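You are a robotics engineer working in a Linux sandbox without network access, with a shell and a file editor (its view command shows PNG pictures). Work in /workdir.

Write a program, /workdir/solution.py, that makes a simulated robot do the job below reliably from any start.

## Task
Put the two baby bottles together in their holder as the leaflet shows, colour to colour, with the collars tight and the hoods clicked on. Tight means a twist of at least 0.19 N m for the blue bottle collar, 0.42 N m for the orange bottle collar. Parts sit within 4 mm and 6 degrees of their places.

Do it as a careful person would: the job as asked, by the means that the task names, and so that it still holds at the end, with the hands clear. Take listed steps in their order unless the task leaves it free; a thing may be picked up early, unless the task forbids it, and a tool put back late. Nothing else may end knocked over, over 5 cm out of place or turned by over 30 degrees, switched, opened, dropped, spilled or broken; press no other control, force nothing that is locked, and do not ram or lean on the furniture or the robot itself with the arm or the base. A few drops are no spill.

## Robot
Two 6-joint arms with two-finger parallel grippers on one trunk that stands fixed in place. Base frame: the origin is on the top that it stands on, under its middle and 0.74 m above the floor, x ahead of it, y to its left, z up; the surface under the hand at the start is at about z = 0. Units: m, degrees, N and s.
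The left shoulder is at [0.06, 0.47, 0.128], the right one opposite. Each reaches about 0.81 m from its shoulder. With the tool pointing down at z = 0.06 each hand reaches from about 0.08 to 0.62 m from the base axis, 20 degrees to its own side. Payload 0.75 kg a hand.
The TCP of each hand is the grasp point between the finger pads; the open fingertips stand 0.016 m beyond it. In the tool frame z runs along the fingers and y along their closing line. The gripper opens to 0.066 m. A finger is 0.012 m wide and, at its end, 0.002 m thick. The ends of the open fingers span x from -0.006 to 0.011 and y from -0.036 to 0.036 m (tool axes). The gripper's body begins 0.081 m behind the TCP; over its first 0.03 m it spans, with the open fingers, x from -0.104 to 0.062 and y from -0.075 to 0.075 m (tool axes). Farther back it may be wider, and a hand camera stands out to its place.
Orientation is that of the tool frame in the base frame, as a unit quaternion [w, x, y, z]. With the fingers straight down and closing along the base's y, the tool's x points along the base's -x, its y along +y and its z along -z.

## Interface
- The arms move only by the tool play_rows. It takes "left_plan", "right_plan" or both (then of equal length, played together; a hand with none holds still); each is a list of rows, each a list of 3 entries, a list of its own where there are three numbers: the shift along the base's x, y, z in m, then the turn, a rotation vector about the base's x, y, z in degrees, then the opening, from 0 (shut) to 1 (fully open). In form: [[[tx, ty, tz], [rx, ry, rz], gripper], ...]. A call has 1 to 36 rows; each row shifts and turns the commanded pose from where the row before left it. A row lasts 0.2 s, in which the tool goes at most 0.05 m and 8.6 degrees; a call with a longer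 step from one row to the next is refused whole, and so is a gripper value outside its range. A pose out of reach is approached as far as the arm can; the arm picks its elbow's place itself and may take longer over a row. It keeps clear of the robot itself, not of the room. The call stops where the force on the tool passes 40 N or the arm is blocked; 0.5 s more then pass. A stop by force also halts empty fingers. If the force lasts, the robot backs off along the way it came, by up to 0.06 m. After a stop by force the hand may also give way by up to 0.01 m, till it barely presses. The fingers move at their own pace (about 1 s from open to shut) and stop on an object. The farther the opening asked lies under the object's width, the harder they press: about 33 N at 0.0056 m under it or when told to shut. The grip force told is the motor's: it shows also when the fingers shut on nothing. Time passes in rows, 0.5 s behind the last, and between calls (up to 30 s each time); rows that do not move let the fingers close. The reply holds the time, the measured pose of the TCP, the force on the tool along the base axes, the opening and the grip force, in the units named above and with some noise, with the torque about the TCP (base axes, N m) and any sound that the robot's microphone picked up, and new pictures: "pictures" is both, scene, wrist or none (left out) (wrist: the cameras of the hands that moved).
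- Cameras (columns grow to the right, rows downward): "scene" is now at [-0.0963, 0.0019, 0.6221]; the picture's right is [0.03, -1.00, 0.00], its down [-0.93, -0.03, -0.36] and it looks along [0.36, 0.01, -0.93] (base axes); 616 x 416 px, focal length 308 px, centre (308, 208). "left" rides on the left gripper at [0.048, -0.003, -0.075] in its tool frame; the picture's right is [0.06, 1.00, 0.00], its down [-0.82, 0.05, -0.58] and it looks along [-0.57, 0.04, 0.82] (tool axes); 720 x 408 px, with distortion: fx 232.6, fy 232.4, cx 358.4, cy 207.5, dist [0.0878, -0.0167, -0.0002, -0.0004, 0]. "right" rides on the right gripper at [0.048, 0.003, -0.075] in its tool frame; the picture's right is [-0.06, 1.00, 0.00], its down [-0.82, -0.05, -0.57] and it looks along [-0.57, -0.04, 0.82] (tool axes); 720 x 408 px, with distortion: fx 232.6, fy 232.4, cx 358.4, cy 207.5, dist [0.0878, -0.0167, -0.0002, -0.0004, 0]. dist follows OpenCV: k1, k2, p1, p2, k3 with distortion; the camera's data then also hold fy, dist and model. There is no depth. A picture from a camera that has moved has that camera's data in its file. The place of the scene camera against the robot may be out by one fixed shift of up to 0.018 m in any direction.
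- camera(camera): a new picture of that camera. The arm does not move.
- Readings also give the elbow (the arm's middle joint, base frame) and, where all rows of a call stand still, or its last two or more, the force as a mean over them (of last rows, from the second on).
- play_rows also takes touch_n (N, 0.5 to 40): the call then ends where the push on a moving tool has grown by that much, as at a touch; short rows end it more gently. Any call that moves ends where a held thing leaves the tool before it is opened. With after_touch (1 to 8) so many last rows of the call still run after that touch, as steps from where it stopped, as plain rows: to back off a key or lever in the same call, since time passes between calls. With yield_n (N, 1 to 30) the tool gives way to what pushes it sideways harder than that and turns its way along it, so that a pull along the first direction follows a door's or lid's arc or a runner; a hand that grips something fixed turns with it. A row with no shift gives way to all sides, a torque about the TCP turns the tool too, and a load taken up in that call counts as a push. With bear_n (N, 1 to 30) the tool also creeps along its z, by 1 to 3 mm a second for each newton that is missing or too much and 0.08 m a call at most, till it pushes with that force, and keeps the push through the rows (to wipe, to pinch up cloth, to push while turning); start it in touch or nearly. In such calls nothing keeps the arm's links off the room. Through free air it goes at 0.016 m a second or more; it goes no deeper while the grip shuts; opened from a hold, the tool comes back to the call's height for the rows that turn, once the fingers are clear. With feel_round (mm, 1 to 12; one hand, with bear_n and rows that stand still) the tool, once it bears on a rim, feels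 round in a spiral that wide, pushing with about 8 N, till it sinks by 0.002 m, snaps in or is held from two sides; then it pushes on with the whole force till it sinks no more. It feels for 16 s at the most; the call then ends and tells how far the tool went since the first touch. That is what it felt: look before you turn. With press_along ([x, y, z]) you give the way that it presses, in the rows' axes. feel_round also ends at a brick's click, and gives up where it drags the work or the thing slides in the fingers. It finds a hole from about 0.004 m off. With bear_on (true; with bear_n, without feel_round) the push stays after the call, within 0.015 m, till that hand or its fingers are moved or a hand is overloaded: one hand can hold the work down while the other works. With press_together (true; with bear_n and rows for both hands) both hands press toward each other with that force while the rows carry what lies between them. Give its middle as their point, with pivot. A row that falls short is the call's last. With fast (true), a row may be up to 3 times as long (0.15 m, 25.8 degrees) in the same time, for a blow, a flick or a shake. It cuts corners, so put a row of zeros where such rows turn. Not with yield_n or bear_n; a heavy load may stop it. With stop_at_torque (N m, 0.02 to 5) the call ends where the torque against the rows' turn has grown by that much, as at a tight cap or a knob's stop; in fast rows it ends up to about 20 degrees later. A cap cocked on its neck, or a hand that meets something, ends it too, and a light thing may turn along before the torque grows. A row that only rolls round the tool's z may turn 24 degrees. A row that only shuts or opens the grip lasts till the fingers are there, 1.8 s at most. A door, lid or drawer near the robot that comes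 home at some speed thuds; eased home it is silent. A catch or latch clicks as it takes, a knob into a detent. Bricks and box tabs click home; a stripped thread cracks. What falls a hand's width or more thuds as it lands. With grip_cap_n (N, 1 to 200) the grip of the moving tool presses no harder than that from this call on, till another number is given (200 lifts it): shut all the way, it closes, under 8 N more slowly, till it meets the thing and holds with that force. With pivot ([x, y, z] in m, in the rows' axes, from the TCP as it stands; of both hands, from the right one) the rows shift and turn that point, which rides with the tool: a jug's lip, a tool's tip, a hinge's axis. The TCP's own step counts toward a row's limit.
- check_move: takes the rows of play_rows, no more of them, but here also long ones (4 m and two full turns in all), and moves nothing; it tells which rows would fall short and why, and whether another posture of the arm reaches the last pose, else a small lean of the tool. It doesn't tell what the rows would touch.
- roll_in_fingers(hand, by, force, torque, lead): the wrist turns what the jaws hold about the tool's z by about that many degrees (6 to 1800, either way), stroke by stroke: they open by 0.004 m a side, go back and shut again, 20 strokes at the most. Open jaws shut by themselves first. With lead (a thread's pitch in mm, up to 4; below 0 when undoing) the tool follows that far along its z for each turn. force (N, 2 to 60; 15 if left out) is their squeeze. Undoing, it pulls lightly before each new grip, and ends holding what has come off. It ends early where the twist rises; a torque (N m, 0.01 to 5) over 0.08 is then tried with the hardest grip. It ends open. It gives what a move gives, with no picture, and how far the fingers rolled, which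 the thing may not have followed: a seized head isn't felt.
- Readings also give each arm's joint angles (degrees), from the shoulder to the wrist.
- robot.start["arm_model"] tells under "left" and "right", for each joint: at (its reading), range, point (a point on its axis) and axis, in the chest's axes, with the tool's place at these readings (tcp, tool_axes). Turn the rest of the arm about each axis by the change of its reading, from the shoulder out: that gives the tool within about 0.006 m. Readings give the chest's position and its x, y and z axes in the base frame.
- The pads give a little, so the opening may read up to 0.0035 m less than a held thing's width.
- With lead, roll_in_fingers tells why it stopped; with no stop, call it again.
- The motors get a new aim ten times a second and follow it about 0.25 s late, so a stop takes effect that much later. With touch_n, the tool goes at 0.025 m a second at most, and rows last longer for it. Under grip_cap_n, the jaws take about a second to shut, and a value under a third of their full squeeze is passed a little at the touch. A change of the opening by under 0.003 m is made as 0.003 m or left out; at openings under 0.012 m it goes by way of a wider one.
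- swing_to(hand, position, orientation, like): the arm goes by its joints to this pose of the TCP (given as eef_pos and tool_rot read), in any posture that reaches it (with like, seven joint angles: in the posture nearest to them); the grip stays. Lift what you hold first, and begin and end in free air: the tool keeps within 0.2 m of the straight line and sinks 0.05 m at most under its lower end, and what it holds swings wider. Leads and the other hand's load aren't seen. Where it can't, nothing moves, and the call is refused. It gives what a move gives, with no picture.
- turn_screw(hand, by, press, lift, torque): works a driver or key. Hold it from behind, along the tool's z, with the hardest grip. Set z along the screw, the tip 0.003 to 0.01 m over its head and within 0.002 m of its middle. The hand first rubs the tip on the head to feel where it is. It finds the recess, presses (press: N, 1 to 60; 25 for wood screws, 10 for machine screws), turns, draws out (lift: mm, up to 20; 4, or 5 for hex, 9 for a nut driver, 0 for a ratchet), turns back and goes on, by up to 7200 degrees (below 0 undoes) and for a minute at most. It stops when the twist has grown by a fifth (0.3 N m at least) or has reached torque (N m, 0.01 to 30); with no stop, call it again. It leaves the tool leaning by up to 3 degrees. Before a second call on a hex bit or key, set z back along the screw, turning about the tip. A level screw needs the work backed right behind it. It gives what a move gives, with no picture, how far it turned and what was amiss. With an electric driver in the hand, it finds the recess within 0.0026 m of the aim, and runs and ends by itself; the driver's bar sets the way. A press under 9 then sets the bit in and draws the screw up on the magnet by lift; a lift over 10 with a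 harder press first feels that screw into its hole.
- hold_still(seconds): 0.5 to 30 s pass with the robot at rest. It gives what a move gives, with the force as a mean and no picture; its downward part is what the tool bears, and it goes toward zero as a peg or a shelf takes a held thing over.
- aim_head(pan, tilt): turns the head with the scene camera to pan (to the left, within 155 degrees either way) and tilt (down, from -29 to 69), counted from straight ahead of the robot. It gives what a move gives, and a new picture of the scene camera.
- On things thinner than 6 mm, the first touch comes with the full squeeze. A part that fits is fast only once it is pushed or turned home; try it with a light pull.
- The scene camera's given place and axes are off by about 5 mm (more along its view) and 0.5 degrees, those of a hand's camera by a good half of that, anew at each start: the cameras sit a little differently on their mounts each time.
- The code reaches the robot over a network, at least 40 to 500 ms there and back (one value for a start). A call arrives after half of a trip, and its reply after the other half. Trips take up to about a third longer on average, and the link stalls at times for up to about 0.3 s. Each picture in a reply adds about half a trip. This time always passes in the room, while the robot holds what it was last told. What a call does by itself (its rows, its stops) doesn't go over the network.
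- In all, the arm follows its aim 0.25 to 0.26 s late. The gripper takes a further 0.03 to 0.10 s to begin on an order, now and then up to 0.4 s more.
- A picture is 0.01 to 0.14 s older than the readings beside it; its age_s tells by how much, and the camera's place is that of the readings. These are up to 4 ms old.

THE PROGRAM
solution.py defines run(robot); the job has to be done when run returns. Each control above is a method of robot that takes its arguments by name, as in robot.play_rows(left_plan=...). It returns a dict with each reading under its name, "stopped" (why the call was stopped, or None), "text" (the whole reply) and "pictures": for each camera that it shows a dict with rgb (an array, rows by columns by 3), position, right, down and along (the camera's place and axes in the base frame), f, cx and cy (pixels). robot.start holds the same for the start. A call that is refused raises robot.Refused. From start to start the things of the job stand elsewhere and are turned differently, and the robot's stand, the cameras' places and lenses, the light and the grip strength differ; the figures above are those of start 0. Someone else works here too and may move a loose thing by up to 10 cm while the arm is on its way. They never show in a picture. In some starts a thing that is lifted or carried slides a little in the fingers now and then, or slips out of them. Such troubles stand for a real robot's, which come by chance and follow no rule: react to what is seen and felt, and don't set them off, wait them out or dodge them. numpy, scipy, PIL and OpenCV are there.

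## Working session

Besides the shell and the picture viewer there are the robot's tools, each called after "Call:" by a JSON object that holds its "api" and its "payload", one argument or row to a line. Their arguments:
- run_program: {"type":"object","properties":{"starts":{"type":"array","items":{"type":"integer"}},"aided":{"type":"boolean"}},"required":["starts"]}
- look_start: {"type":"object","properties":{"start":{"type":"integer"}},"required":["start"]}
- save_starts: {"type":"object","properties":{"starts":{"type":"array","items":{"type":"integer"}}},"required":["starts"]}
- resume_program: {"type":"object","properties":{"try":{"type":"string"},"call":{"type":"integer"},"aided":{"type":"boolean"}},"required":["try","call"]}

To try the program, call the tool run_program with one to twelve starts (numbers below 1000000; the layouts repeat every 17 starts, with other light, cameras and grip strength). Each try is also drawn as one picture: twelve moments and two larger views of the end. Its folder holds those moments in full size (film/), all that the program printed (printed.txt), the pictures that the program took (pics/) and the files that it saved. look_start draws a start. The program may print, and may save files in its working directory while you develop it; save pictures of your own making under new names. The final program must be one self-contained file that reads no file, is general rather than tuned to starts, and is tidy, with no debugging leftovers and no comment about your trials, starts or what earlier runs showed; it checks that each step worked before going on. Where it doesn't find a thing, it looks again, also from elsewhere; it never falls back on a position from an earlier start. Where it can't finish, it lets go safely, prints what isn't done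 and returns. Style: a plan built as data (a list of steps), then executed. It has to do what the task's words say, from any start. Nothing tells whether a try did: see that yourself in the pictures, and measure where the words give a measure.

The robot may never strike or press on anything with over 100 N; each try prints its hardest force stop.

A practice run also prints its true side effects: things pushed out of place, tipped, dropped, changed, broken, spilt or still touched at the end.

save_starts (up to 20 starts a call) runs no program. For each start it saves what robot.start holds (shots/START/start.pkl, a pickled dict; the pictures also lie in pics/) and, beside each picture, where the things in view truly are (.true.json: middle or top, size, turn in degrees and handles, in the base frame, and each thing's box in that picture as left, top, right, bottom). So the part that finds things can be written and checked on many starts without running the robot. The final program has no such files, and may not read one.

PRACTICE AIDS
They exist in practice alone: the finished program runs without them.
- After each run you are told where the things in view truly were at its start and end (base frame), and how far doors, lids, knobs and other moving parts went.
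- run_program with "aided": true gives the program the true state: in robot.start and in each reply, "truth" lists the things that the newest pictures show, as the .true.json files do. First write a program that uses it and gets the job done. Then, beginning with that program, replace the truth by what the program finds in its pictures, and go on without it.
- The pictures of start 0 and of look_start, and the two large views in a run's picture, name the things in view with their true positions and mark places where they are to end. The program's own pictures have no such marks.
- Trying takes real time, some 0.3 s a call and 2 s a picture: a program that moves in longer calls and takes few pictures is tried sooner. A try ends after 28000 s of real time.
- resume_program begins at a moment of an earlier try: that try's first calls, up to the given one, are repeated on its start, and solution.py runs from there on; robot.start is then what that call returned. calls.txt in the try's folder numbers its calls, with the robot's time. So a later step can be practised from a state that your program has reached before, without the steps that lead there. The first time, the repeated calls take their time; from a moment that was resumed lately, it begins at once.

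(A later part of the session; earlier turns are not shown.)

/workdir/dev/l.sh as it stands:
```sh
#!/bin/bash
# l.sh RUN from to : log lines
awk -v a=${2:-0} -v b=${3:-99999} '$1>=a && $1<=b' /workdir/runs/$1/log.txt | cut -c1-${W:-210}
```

Call:
{"api": "run_program", "payload": {
  "starts": [30,34,121,122,130,131,132,133,134,135,136,137],
  "aided": true
}}

```text
start 30: the program crashed; ended at 331 s after 154 calls; force stops 0; side effects: none; picture: runs/034_start30/film.png
truly, at the start (base frame, m): bottle holder middle [0.188, 0.126, 0.015], turned -101.0 degrees; blue baby bottle middle [0.282, 0.323, 0.058], turned 164.0 degrees; bottle teat middle [0.251, 0.477, 0.021], turned -114.0 degrees; orange baby bottle middle [0.267, -0.058, 0.058], turned -155.0 degrees; bottle teat middle [0.306, 0.134, 0.021], turned 98.0 degrees; orange handle ring middle [0.342, -0.216, 0.025], turned 3.0 degrees; blue bottle collar middle [0.164, -0.179, 0.009], turned 27.0 degrees; blue bottle hood middle [0.172, 0.328, 0.022], turned 149.0 degrees; orange bottle collar middle [0.043, 0.133, 0.009], turned 94.0 degrees; orange bottle hood middle [0.156, -0.308, 0.022], turned -149.0 degrees; mug middle [0.53, 0.62, 0.048], turned -50.0 degrees; leaflet middle [0.47, 0.151, 0.133], turned -85.0 degrees
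truly, at the end (base frame, m): bottle holder middle [0.188, 0.126, 0.015], turned -101.0 degrees; blue baby bottle middle [0.199, 0.184, 0.064], turned 123.0 degrees; bottle teat middle [0.251, 0.477, 0.021], turned -114.0 degrees; orange baby bottle middle [0.177, 0.068, 0.064], turned -138.0 degrees; bottle teat middle [0.306, 0.134, 0.021], turned 98.0 degrees; orange handle ring middle [0.216, 0.199, 0.022], turned 170.0 degrees; blue bottle collar middle [0.164, -0.179, 0.009], turned 27.0 degrees; blue bottle hood middle [0.172, 0.328, 0.022], turned 149.0 degrees; orange bottle collar middle [0.043, 0.133, 0.009], turned 94.0 degrees; orange bottle hood middle [0.156, -0.308, 0.022], turned -149.0 degrees; leaflet middle [0.47, 0.151, 0.133], turned -85.0 degrees
115 Trying to fit the handle ring: the handle ring is not where it was
138 Trying to fit the handle ring: the handle ring does not show in the fingers
147 Trying to fit the handle ring: the handle ring is not where it was
154 pics 43 real 372 cpu 28
Traceback (most recent call last):
  File "solution.py", line 2040, in run
    try: _run(_Counted(robot))
         ~~~~^^^^^^^^^^^^^^^^^
  File "solution.py", line 1912, in run
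    job.attempt(step)
    ~~~~~~~~~~~^^^^^^
  File "solution.py", line 1234, in attempt
    getattr(self, step.action)(step.name)
    ~~~~~~~~~~~~~~~~~~~~~~~~~~^^^^^^^^^^^
  File "solution.py", line 1600, in fit
    self.overlook()
    ~~~~~~~~~~~~~^^
  File "solution.py", line 1255, in overlook
    self.clear_up()
    ~~~~~~~~~~~~~^^
  File "solution.py", line 1260, in clear_up
    self.examine(thing)
    ~~~~~~~~~~~~^^^^^^^
  File "solution.py", line 1338, in examine
    self.seat(part)
    ~~~~~~~~~^^^^^^
  File "solution.py", line 1392, in seat
    part, local, ring = PARTS[thing.name], thing.local(), thing.shape is RING_SHAPE
                        ~~~~~^^^^^^^^^^^^
KeyError: 'grasp'

start 34: the program ran to its end; ended at 1679 s after 737 calls; force stops 0; side effects: none; picture: runs/034_start34/film.png
truly, at the start (base frame, m): bottle holder middle [0.133, -0.049, 0.015], turned -91.0 degrees; blue baby bottle middle [0.117, 0.133, 0.058], turned 179.0 degrees; bottle teat middle [0.097, 0.241, 0.021], turned 99.0 degrees; orange baby bottle middle [0.24, -0.238, 0.058], turned 61.0 degrees; bottle teat middle [0.014, -0.147, 0.021], turned 0.0 degrees; orange handle ring middle [0.157, -0.336, 0.025], turned -180.0 degrees; blue bottle collar middle [0.245, -0.15, 0.009], turned -111.0 degrees; blue bottle hood middle [0.247, 0.182, 0.022], turned 15.0 degrees; orange bottle collar middle [0.151, 0.319, 0.009], turned -113.0 degrees; orange bottle hood middle [-0.003, -0.253, 0.022], turned 128.0 degrees; leaflet middle [0.405, -0.119, 0.133], turned -88.0 degrees; mug middle [0.48, 0.47, 0.048], turned -50.0 degrees
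truly, at the end (base frame, m): bottle holder middle [0.133, -0.049, 0.015], turned -91.0 degrees; blue baby bottle middle [0.135, 0.012, 0.064], turned 128.0 degrees; orange baby bottle middle [0.131, -0.111, 0.064], turned 87.0 degrees; bottle teat middle [0.131, -0.11, 0.137], turned -47.0 degrees; orange handle ring middle [0.131, -0.112, 0.085], turned -92.0 degrees; blue bottle collar middle [0.135, 0.012, 0.119], turned -107.0 degrees; blue bottle hood middle [0.135, 0.012, 0.143], turned 23.0 degrees; orange bottle collar middle [0.131, -0.111, 0.118], turned 105.0 degrees; orange bottle hood middle [0.131, -0.111, 0.143], turned 92.0 degrees; mug middle [0.48, 0.47, 0.048], turned -50.0 degrees; leaflet middle [0.405, -0.119, 0.133], turned -88.0 degrees
117 Trying to fit the handle ring: the handle ring is not where it was
241 Trying to fit the blue collar: the blue collar does not sit right
581 Trying to fit the blue hood: the blue hood is not where it was
737 Both bottles are put together.
737 pics 171 real 1892 cpu 149

start 121: the program ran to its end; ended at 1158 s after 566 calls; force stops 0; side effects: none; picture: runs/034_start121/film.png
truly, at the start (base frame, m): bottle holder middle [0.158, 0.047, 0.015], turned 99.0 degrees; blue baby bottle middle [0.024, 0.12, 0.058], turned 76.0 degrees; bottle teat middle [0.276, 0.097, 0.021], turned -133.0 degrees; orange baby bottle middle [0.041, -0.168, 0.058], turned 0.0 degrees; bottle teat middle [0.238, -0.211, 0.021], turned -121.0 degrees; orange handle ring middle [0.43, -0.283, 0.025], turned 179.0 degrees; blue bottle collar middle [-0.007, -0.322, 0.009], turned -41.0 degrees; blue bottle hood middle [0.212, 0.222, 0.022], turned -106.0 degrees; orange bottle collar middle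 [0.272, 0.332, 0.009], turned 72.0 degrees; orange bottle hood middle [0.123, -0.337, 0.022], turned -132.0 degrees; leaflet middle [0.461, 0.058, 0.133], turned -93.0 degrees
truly, at the end (base frame, m): bottle holder middle [0.158, 0.047, 0.015], turned 98.0 degrees; blue baby bottle middle [0.149, 0.106, 0.064], turned 12.0 degrees; orange baby bottle middle [0.167, -0.013, 0.064], turned -8.0 degrees; orange handle ring middle [0.166, -0.013, 0.085], turned -82.0 degrees; blue bottle collar middle [0.149, 0.106, 0.119], turned -30.0 degrees; blue bottle hood middle [0.149, 0.106, 0.143], turned -128.0 degrees; orange bottle collar middle [0.167, -0.013, 0.118], turned 20.0 degrees; orange bottle hood middle [0.167, -0.013, 0.143], turned -51.0 degrees; mug middle [0.53, 0.52, 0.048], turned -50.0 degrees; leaflet middle [0.461, 0.058, 0.133], turned -93.0 degrees
191 Trying to fit the blue collar: the blue collar cannot be put down in this grip
566 Both bottles are put together.
566 pics 127 real 1375 cpu 83

start 122: the program ran to its end; ended at 1279 s after 543 calls; force stops 0; side effects: none; picture: runs/034_start122/film.png
truly, at the start (base frame, m): bottle holder middle [0.175, -0.029, 0.015], turned 102.0 degrees; blue baby bottle middle [0.077, 0.231, 0.058], turned -172.0 degrees; bottle teat middle [0.323, 0.273, 0.021], turned -180.0 degrees; orange baby bottle middle [0.315, -0.087, 0.058], turned 165.0 degrees; bottle teat middle [0.208, 0.135, 0.021], turned -7.0 degrees; orange handle ring middle [0.218, -0.243, 0.025], turned 173.0 degrees; blue bottle collar middle [0.22, -0.464, 0.009], turned -30.0 degrees; blue bottle hood middle [0.24, 0.274, 0.022], turned 40.0 degrees; orange bottle collar middle [0.311, 0.102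, 0.009], turned 94.0 degrees; orange bottle hood middle [0.063, -0.21, 0.022], turned 36.0 degrees; leaflet middle [0.491, -0.05, 0.133], turned -97.0 degrees; mug middle [0.53, 0.52, 0.048], turned -50.0 degrees
truly, at the end (base frame, m): bottle holder middle [0.175, -0.03, 0.015], turned 101.0 degrees; blue baby bottle middle [0.163, 0.028, 0.064], turned 132.0 degrees; orange baby bottle middle [0.187, -0.089, 0.064], turned 177.0 degrees; bottle teat middle [0.187, -0.089, 0.137], turned 28.0 degrees; orange handle ring middle [0.186, -0.088, 0.085], turned -79.0 degrees; blue bottle collar middle [0.163, 0.028, 0.119], turned 93.0 degrees; blue bottle hood middle [0.163, 0.028, 0.143], turned 6.0 degrees; orange bottle collar middle [0.187, -0.089, 0.118], turned 75.0 degrees; orange bottle hood middle [0.187, -0.089, 0.143], turned 17.0 degrees; mug middle [0.53, 0.52, 0.048], turned -50.0 degrees
151 Trying to fit the orange teat: the orange teat has moved
543 Both bottles are put together.
543 pics 124 real 1515 cpu 84

start 130: the program ran to its end; ended at 1420 s after 592 calls; force stops 0; side effects: none; picture: runs/034_start130/film.png
truly, at the start (base frame, m): bottle holder middle [0.178, 0.141, 0.015], turned -77.0 degrees; blue baby bottle middle [0.019, 0.143, 0.058], turned -141.0 degrees; bottle teat middle [-0.003, 0.281, 0.021], turned 168.0 degrees; orange baby bottle middle [0.311, 0.117, 0.058], turned 106.0 degrees; bottle teat middle [0.097, -0.04, 0.021], turned -61.0 degrees; orange handle ring middle [0.024, -0.151, 0.025], turned -113.0 degrees; blue bottle collar middle [0.233, -0.345, 0.009], turned -120.0 degrees; blue bottle hood middle [0.298, 0.251, 0.022], turned -3.0 degrees; orange bottle collar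 middle [0.174, 0.33, 0.009], turned 176.0 degrees; orange bottle hood middle [0.277, -0.227, 0.022], turned 119.0 degrees; leaflet middle [0.469, 0.185, 0.133], turned -94.0 degrees; mug middle [0.53, 0.62, 0.048], turned -50.0 degrees
truly, at the end (base frame, m): bottle holder middle [0.178, 0.14, 0.015], turned -78.0 degrees; blue baby bottle middle [0.166, 0.198, 0.064], turned -165.0 degrees; orange baby bottle middle [0.191, 0.081, 0.064], turned 90.0 degrees; orange handle ring middle [0.191, 0.082, 0.085], turned -78.0 degrees; blue bottle collar middle [0.166, 0.198, 0.119], turned -89.0 degrees; blue bottle hood middle [0.166, 0.198, 0.143], turned -20.0 degrees; orange bottle collar middle [0.191, 0.081, 0.118], turned 152.0 degrees; orange bottle hood middle [0.191, 0.081, 0.143], turned 148.0 degrees; leaflet middle [0.469, 0.185, 0.133], turned -94.0 degrees; mug middle [0.53, 0.62, 0.048], turned -50.0 degrees
592 Both bottles are put together.
592 pics 136 real 1660 cpu 86

start 131: the program ran to its end; ended at 1172 s after 563 calls; force stops 0; side effects: none; picture: runs/034_start131/film.png
truly, at the start (base frame, m): bottle holder middle [0.243, 0.025, 0.015], turned 110.0 degrees; blue baby bottle middle [0.047, 0.275, 0.058], turned 137.0 degrees; bottle teat middle [0.06, 0.165, 0.021], turned -73.0 degrees; orange baby bottle middle [0.42, -0.332, 0.058], turned -110.0 degrees; bottle teat middle [0.063, -0.201, 0.021], turned 127.0 degrees; orange handle ring middle [0.265, -0.259, 0.025], turned 70.0 degrees; blue bottle collar middle [0.127, -0.296, 0.009], turned -52.0 degrees; blue bottle hood middle [0.114, 0.042, 0.022], turned 159.0 degrees; orange bottle collar middle [0.268, 0.206, 0.009], turned 148.0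 degrees; orange bottle hood middle [0.211, -0.392, 0.022], turned -16.0 degrees; leaflet middle [0.492, 0.043, 0.133], turned -96.0 degrees
truly, at the end (base frame, m): bottle holder middle [0.243, 0.025, 0.015], turned 110.0 degrees; blue baby bottle middle [0.222, 0.082, 0.064], turned 84.0 degrees; orange baby bottle middle [0.262, -0.032, 0.064], turned -63.0 degrees; orange handle ring middle [0.262, -0.032, 0.085], turned 109.0 degrees; blue bottle collar middle [0.222, 0.082, 0.119], turned -92.0 degrees; blue bottle hood middle [0.222, 0.082, 0.143], turned -166.0 degrees; orange bottle collar middle [0.262, -0.032, 0.118], turned 135.0 degrees; orange bottle hood middle [0.262, -0.032, 0.143], turned 19.0 degrees; mug middle [0.53, 0.52, 0.048], turned -50.0 degrees
92 Trying to fit the handle ring: the handle ring has moved
563 Both bottles are put together.
563 pics 123 real 1393 cpu 86

start 132: the program ran to its end; ended at 1325 s after 540 calls; force stops 0; side effects: none; picture: runs/034_start132/film.png
truly, at the start (base frame, m): bottle holder middle [0.188, 0.126, 0.015], turned -101.0 degrees; blue baby bottle middle [0.282, 0.323, 0.058], turned 164.0 degrees; bottle teat middle [0.251, 0.477, 0.021], turned -114.0 degrees; orange baby bottle middle [0.267, -0.058, 0.058], turned -155.0 degrees; bottle teat middle [0.306, 0.134, 0.021], turned 98.0 degrees; orange handle ring middle [0.342, -0.216, 0.025], turned 3.0 degrees; blue bottle collar middle [0.164, -0.179, 0.009], turned 27.0 degrees; blue bottle hood middle [0.172, 0.328, 0.022], turned 149.0 degrees; orange bottle collar middle [0.043, 0.133, 0.009], turned 94.0 degrees; orange bottle hood middle [0.156, -0.308, 0.022], turned -149.0 degrees; leaflet middle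 [0.47, 0.151, 0.133], turned -85.0 degrees; mug middle [0.53, 0.62, 0.048], turned -50.0 degrees
truly, at the end (base frame, m): bottle holder middle [0.188, 0.126, 0.015], turned -101.0 degrees; blue baby bottle middle [0.2, 0.185, 0.064], turned 64.0 degrees; orange baby bottle middle [0.177, 0.068, 0.064], turned -136.0 degrees; orange handle ring middle [0.176, 0.068, 0.085], turned 78.0 degrees; blue bottle collar middle [0.2, 0.185, 0.119], turned -26.0 degrees; blue bottle hood middle [0.2, 0.185, 0.143], turned 121.0 degrees; orange bottle collar middle [0.177, 0.068, 0.118], turned 107.0 degrees; orange bottle hood middle [0.177, 0.068, 0.143], turned -100.0 degrees; leaflet middle [0.47, 0.151, 0.133], turned -85.0 degrees; mug middle [0.53, 0.62, 0.048], turned -50.0 degrees
540 Both bottles are put together.
540 pics 121 real 1546 cpu 78

start 133: the program ran to its end; ended at 1111 s after 518 calls; force stops 0; side effects: none; picture: runs/034_start133/film.png
truly, at the start (base frame, m): bottle holder middle [0.172, -0.001, 0.015], turned -99.0 degrees; blue baby bottle middle [0.239, 0.184, 0.058], turned -174.0 degrees; bottle teat middle [0.316, 0.221, 0.021], turned 4.0 degrees; orange baby bottle middle [0.291, -0.165, 0.058], turned 78.0 degrees; bottle teat middle [0.092, -0.331, 0.021], turned -75.0 degrees; orange handle ring middle [0.321, -0.286, 0.025], turned 41.0 degrees; blue bottle collar middle [0.004, -0.229, 0.009], turned 26.0 degrees; blue bottle hood middle [0.226, 0.314, 0.022], turned -100.0 degrees; orange bottle collar middle [0.015, 0.19, 0.009], turned -159.0 degrees; orange bottle hood middle [0.213, -0.302, 0.022], turned -180.0 degrees; leaflet middle [0.487, 0.016, 0.133], turned -84.0 degrees
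truly, at the end (base frame, m): bottle holder middle [0.173, -0.001, 0.015], turned -99.0 degrees; blue baby bottle middle [0.183, 0.059, 0.064], turned 145.0 degrees; orange baby bottle middle [0.164, -0.06, 0.064], turned 112.0 degrees; bottle teat middle [0.164, -0.059, 0.137], turned -70.0 degrees; orange handle ring middle [0.164, -0.059, 0.085], turned 80.0 degrees; blue bottle collar middle [0.183, 0.059, 0.119], turned -27.0 degrees; blue bottle hood middle [0.183, 0.059, 0.143], turned -122.0 degrees; orange bottle collar middle [0.164, -0.06, 0.118], turned -137.0 degrees; orange bottle hood middle [0.164, -0.06, 0.143], turned -146.0 degrees; mug middle [0.53, 0.52, 0.048], turned -50.0 degrees
89 Trying to fit the handle ring: the handle ring has moved
518 Both bottles are put together.
518 pics 123 real 1368 cpu 84

start 134: the program ran to its end; ended at 1133 s after 539 calls; force stops 0; side effects: none; picture: runs/034_start134/film.png
truly, at the start (base frame, m): bottle holder middle [0.203, -0.032, 0.015], turned -91.0 degrees; blue baby bottle middle [0.249, 0.151, 0.058], turned -33.0 degrees; bottle teat middle [0.039, 0.138, 0.021], turned -31.0 degrees; orange baby bottle middle [0.321, -0.234, 0.058], turned 3.0 degrees; bottle teat middle [0.225, -0.233, 0.021], turned 25.0 degrees; orange handle ring middle [0.344, -0.375, 0.025], turned 114.0 degrees; blue bottle collar middle [0.083, -0.089, 0.009], turned 25.0 degrees; blue bottle hood middle [0.239, 0.261, 0.022], turned -51.0 degrees; orange bottle collar middle [0.142, 0.258, 0.009], turned -120.0 degrees; orange bottle hood middle [0.179, -0.321, 0.022], turned -100.0 degrees; leaflet middle [0.475, 0.079, 0.133], turned -101.0 degrees; mug middle [0.53, 0.52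, 0.048], turned -50.0 degrees
truly, at the end (base frame, m): bottle holder middle [0.203, -0.032, 0.015], turned -91.0 degrees; blue baby bottle middle [0.204, 0.027, 0.064], turned -114.0 degrees; orange baby bottle middle [0.201, -0.092, 0.064], turned 35.0 degrees; bottle teat middle [0.201, -0.091, 0.137], turned 35.0 degrees; orange handle ring middle [0.201, -0.091, 0.085], turned -92.0 degrees; blue bottle collar middle [0.204, 0.027, 0.119], turned -40.0 degrees; blue bottle hood middle [0.204, 0.027, 0.143], turned -85.0 degrees; orange bottle collar middle [0.201, -0.092, 0.118], turned -126.0 degrees; orange bottle hood middle [0.201, -0.092, 0.143], turned -87.0 degrees; mug middle [0.53, 0.52, 0.048], turned -50.0 degrees; leaflet middle [0.475, 0.079, 0.133], turned -101.0 degrees
539 Both bottles are put together.
539 pics 121 real 1368 cpu 83

start 135: the program ran to its end; ended at 1221 s after 543 calls; force stops 0; side effects: none; picture: runs/034_start135/film.png
truly, at the start (base frame, m): bottle holder middle [0.25, 0.058, 0.015], turned 58.0 degrees; blue baby bottle middle [0.055, 0.118, 0.058], turned -68.0 degrees; bottle teat middle [0.045, 0.315, 0.021], turned 16.0 degrees; orange baby bottle middle [0.034, -0.224, 0.058], turned 55.0 degrees; bottle teat middle [0.286, -0.257, 0.021], turned -8.0 degrees; orange handle ring middle [0.281, -0.14, 0.025], turned -179.0 degrees; blue bottle collar middle [0.204, -0.297, 0.009], turned -22.0 degrees; blue bottle hood middle [0.144, 0.304, 0.022], turned -176.0 degrees; orange bottle collar middle [0.07, 0.201, 0.009], turned -71.0 degrees; orange bottle hood middle [0.271, -0.384, 0.022], turned -80.0 degrees; leaflet middle [0.47, -0.055, 0.133], turned -92.0 degrees
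truly, at the end (base frame, m): bottle holder middle [0.25, 0.059, 0.015], turned 58.0 degrees; blue baby bottle middle [0.281, 0.11, 0.064], turned -111.0 degrees; orange baby bottle middle [0.217, 0.008, 0.064], turned 22.0 degrees; orange handle ring middle [0.217, 0.008, 0.085], turned -122.0 degrees; blue bottle collar middle [0.281, 0.11, 0.119], turned 69.0 degrees; blue bottle hood middle [0.281, 0.11, 0.143], turned -177.0 degrees; orange bottle collar middle [0.217, 0.008, 0.118], turned -60.0 degrees; orange bottle hood middle [0.217, 0.008, 0.143], turned -39.0 degrees; mug middle [0.53, 0.52, 0.048], turned -50.0 degrees; leaflet middle [0.47, -0.055, 0.133], turned -92.0 degrees
543 Both bottles are put together.
543 pics 122 real 1440 cpu 94

start 136: the program ran to its end; ended at 1206 s after 587 calls; force stops 0; side effects: none; picture: runs/034_start136/film.png
truly, at the start (base frame, m): bottle holder middle [0.133, -0.049, 0.015], turned -91.0 degrees; blue baby bottle middle [0.117, 0.133, 0.058], turned 179.0 degrees; bottle teat middle [0.097, 0.241, 0.021], turned 99.0 degrees; orange baby bottle middle [0.24, -0.238, 0.058], turned 61.0 degrees; bottle teat middle [0.014, -0.147, 0.021], turned 0.0 degrees; orange handle ring middle [0.157, -0.336, 0.025], turned -180.0 degrees; blue bottle collar middle [0.245, -0.15, 0.009], turned -111.0 degrees; blue bottle hood middle [0.247, 0.182, 0.022], turned 15.0 degrees; orange bottle collar middle [0.151, 0.319, 0.009], turned -113.0 degrees; orange bottle hood middle [-0.003, -0.253, 0.022], turned 128.0 degrees; leaflet middle [0.405, -0.119, 0.133], turned -88.0 degrees; mug middle [0.48, 0.47, 0.048], turned -50.0 degrees
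truly, at the end (base frame, m): bottle holder middle [0.134, -0.049, 0.015], turned -92.0 degrees; blue baby bottle middle [0.135, 0.01, 0.064], turned 128.0 degrees; orange baby bottle middle [0.133, -0.108, 0.064], turned 89.0 degrees; bottle teat middle [0.133, -0.109, 0.137], turned -43.0 degrees; orange handle ring middle [0.134, -0.108, 0.085], turned -91.0 degrees; blue bottle collar middle [0.135, 0.01, 0.119], turned -113.0 degrees; blue bottle hood middle [0.135, 0.01, 0.143], turned 0.0 degrees; orange bottle collar middle [0.133, -0.108, 0.118], turned 101.0 degrees; orange bottle hood middle [0.133, -0.108, 0.143], turned 104.0 degrees; mug middle [0.48, 0.47, 0.048], turned -50.0 degrees; leaflet middle [0.405, -0.119, 0.133], turned -88.0 degrees
587 Both bottles are put together.
587 pics 135 real 1452 cpu 107

start 137: the program ran to its end; ended at 1175 s after 557 calls; force stops 0; side effects: none; picture: runs/034_start137/film.png
truly, at the start (base frame, m): bottle holder middle [0.188, -0.098, 0.015], turned -89.0 degrees; blue baby bottle middle [0.07, 0.126, 0.058], turned 123.0 degrees; bottle teat middle [0.064, 0.237, 0.021], turned -154.0 degrees; orange baby bottle middle [0.309, -0.204, 0.058], turned -161.0 degrees; bottle teat middle [0.075, -0.242, 0.021], turned -31.0 degrees; orange handle ring middle [0.246, -0.494, 0.025], turned 132.0 degrees; blue bottle collar middle [0.119, -0.329, 0.009], turned -84.0 degrees; blue bottle hood middle [0.208, 0.282, 0.022], turned 79.0 degrees; orange bottle collar middle [0.296, 0.14, 0.009], turned -34.0 degrees; orange bottle hood middle [0.333, -0.29, 0.022], turned -177.0 degrees; mug middle [0.53, 0.42, 0.048], turned -50.0 degrees; leaflet middle [0.487, -0.166,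 0.133], turned -92.0 degrees
truly, at the end (base frame, m): bottle holder middle [0.187, -0.097, 0.015], turned -90.0 degrees; blue baby bottle middle [0.187, -0.038, 0.064], turned 72.0 degrees; orange baby bottle middle [0.187, -0.157, 0.064], turned -142.0 degrees; bottle teat middle [0.187, -0.157, 0.137], turned -66.0 degrees; orange handle ring middle [0.186, -0.157, 0.085], turned -90.0 degrees; blue bottle collar middle [0.187, -0.038, 0.119], turned -166.0 degrees; blue bottle hood middle [0.187, -0.038, 0.143], turned 64.0 degrees; orange bottle collar middle [0.187, -0.157, 0.118], turned -47.0 degrees; orange bottle hood middle [0.187, -0.157, 0.143], turned -132.0 degrees; mug middle [0.53, 0.42, 0.048], turned -50.0 degrees; leaflet middle [0.487, -0.166, 0.133], turned -92.0 degrees
557 Both bottles are put together.
557 pics 128 real 1420 cpu 90
```

```bash
cd /workdir && wc -l src/* && cp -r src tmp/src_034 && W=220 dev/l.sh 034_start30 105 160
```

```text
   83 src/a_geometry.py
   97 src/b_shapes.py
   60 src/c_belief.py
  275 src/d_vision.py
  291 src/e_arm.py
  286 src/f_room.py
  116 src/g_parts.py
  669 src/h_job.py
   42 src/i_plan.py
 1919 total
106     guess handle ring 0.3 0.88 t0.1 /0 [0.8, -1.8, 0.9]
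106     guess handle ring 4 0.90 t0.3 /0 [0.7, -2.1, 1.3]
106 look right n=7 hring 0.97 [0.8, -1.7, 0.9] t0.1/0 yaw0.1 
107   settle 1 calls [0.177, 0.066, 0.183] miss [-0.1, -0.4, -0.0]
108   settle 1 calls [0.177, 0.066, 0.139] miss [0.7, -0.6, -0.4]
109     guess handle ring 0.3 0.89 t0.4 /0 [0.4, -1.7, 0.3]
109 look right n=8 hring 0.99 [0.4, -1.7, 0.2] t0.4/0 yaw0.4; obott 0.92 [1.0, -1.2, -0.5] t0.5/0 
111   settle 2 calls [0.177, 0.066, 0.136] miss [0.2, 0.4, -0.9]
112   settle 1 calls [0.172, 0.067, 0.135] miss [0.3, 0.7, -0.7]
112 DEV cock
114 look right n=8 hring 0.09 [-6.2, 0.9, -13.1] t0.5/27 yaw2.5; obott 0.79 [1.0, -2.0, -0.5] t0.5/0; mug 0.67 
115 look right n=8 hring 0.33 [-6.2, 1.0, -13.1] t0.6/27 yaw2.5; obott 0.84 [1.0, -2.0, -0.5] t0.6/0; hold 0.69; mug 0.69 
115 PRINT Trying to fit the handle ring: the handle ring is not where it was
117 STEP 3 fit handle ring pics 33 t 242.7 cpu 17.08
117 go right [0.3, -0.43, 0.268] allowed 0 corners 2  ends 0.05147 0.1672
120 look scene n=11 hring 0.58 [-2.3, 0.8, -11.9] t3.8/27 
121 go left [0.163, 0.129, 0.188] allowed 0 corners 2  ends 0.1683 0.05547
124     guess handle ring 0.7 0.08 t0.0 /27 [-4.5, 1.5, -13.1]
124     guess handle ring 0.7 0.08 t0.0 /27 [-4.5, 1.5, -13.1]
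124     guess orange bottle 0.3 0.36 t0.1 /0 [0.9, -1.7, -0.5]
124     guess orange bottle 3 0.40 t3.3 /0 [0.1, -1.9, 0.2]
124     guess orange bottle 9 0.34 t4.9 /0 [0.4, -0.8, 0.7]
124     guess handle ring 0.3 0.08 t0.1 /27 [-4.6, 1.4, -13.1]
124     guess handle ring 3 0.08 t0.1 /27 [-4.6, 1.4, -13.1]
124     guess handle ring 9 0.34 t14.9 /27 [-2.5, -7.6, -10.0]
124     guess handle ring 3 0.30 t15.5 /27 [-2.3, -2.9, -7.9]
124     guess handle ring 3 0.18 t14.9 /27 [-2.7, 1.9, -10.8]
124     guess handle ring 3 0.17 t12.3 /27 [-5.0, 2.4, -12.9]
124     guess handle ring 3 0.04 t12.0 /27 [-5.6, 3.0, -12.9]
124     guess handle ring 3 0.05 t11.9 /27 [-6.3, 1.8, -12.9]
124     guess handle ring 3 0.07 t11.9 /27 [-6.1, 0.4, -12.9]
124     guess handle ring 3 0.03 t11.9 /27 [-4.9, -0.5, -12.9]
124     guess handle ring 3 0.29 t14.7 /27 [-3.5, -5.2, -8.6]
124     guess handle ring 3 0.55 t26.0 /27 [0.3, -3.5, -2.6]
124     guess handle ring 3 0.17 t26.0 /27 [1.6, 2.4, -11.0]
124     guess handle ring 3 0.05 t24.1 /27 [-3.8, 5.1, -12.3]
124     guess handle ring 3 0.06 t24.0 /27 [-6.6, 4.5, -12.3]
124     guess handle ring 3 0.03 t23.9 /27 [-8.1, 2.1, -12.3]
124     guess handle ring 3 0.04 t23.9 /27 [-7.6, -0.6, -12.3]
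124     guess handle ring 3 0.04 t24.0 /27 [-5.2, -2.2, -12.3]
124     guess handle ring 3 0.07 t23.7 /27 [-2.1, -2.2, -12.3]
124     guess handle ring 3 0.60 t27.0 /27 [0.1, -1.4, 0.4]
124     guess handle ring 3 0.23 t22.1 /27 [-0.8, 2.8, -2.5]
124     guess handle ring 3 0.05 t24.1 /27 [-3.8, 5.0, -3.8]
124     guess handle ring 3 0.04 t24.0 /27 [-6.6, 4.5, -3.8]
124     guess handle ring 3 0.03 t23.9 /27 [-8.2, 2.1, -3.8]
124     guess handle ring 3 0.03 t23.9 /27 [-7.6, -0.6, -3.8]
124     guess handle ring 3 0.16 t22.8 /27 [-7.1, -4.4, -0.5]
124     guess handle ring 3 0.42 t26.9 /27 [-0.8, -4.6, -1.3]
124 look left n=8 hring 0.96 [0.1, -1.4, 0.4] t27.0/27 yaw-0.0 
124 examined handle ring 0.9641 [np.float64(0.1), np.float64(27.0)]
124 go left [0.3, 0.43, 0.268] allowed 0 corners 2  ends 0.05513 0.1672
125 offer handle ring 6.891 left pitch 0 goal None 0
126 go left [0.156, 0.07, 0.184] allowed 0 corners 2  ends 0.1664 0.04126
129 look left n=6 hring 1.00 [0.0, -1.3, 0.8] t27.2/27 yaw-0.0 
130   settle 1 calls [0.158, 0.069, 0.175] miss [-0.2, -0.3, 0.3]
132 look left n=5 hring 1.00 [0.2, -1.3, 0.7] t27.2/27 yaw0.0; hold 0.82 [0.4, -1.3, 0.0] t0.2/0; obott 1.00 [0.6, -1.7, -0.4] t0.5/0 
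133   settle 1 calls [0.17, 0.065, 0.126] miss [-0.5, 0.7, -0.4]
134 closed handle ring 0.0496
136 go left [0.183, 0.103, 0.189] allowed 0 corners 4  ends 0.01945 0.009933
138     guess handle ring 0.3 0.24 t0.4 /10 [4.3, -3.4, -4.9]
138     guess handle ring 4 0.25 t0.6 /10 [4.3, -3.4, -5.2]
138     guess handle ring 8 0.25 t2.4 /10 [3.8, -2.5, -4.0]
138 look left n=6 hring 0.36 [4.3, -3.4, -4.9] t0.4/10 yaw5.4; ocoll 0.63 
138 PRINT Trying to fit the handle ring: the handle ring does not show in the fingers
139 STEP 3 fit handle ring pics 38 t 305.1 cpu 26.92
139 go left [0.3, 0.43, 0.268] allowed 0 corners 2  ends 0.009788 0.1672
141 look scene n=11 hring 0.42 
141 offer handle ring 0.02225 left pitch 0 goal None 0
144    !! ['heard: thud']
144 go left [0.3, 0.431, 0.327] allowed 0 corners 2  ends 0.1669 0.1663
146 look left n=3 hring 0.00 [81.8, 231.5, 273.3] t0.5/66 yaw-1.1 
147 look left n=3 hring 0.00 [81.9, 231.5, 273.3] t0.5/66 yaw-1.1 
147 PRINT Trying to fit the handle ring: the handle ring is not where it was
148 STEP 3 fit handle ring pics 41 t 322.6 cpu 27.53
148 go left [0.3, 0.43, 0.268] allowed 0 corners 2  ends 0.1659 0.1672
150 look scene n=11 hring 0.00 [80.9, 232.0, 215.4] t0.1/66 
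151 go left [0.234, 0.414, 0.339] allowed 0 corners 2  ends 0.1681 0.2288
154 PRINT pics 43 real 372 cpu 28
```

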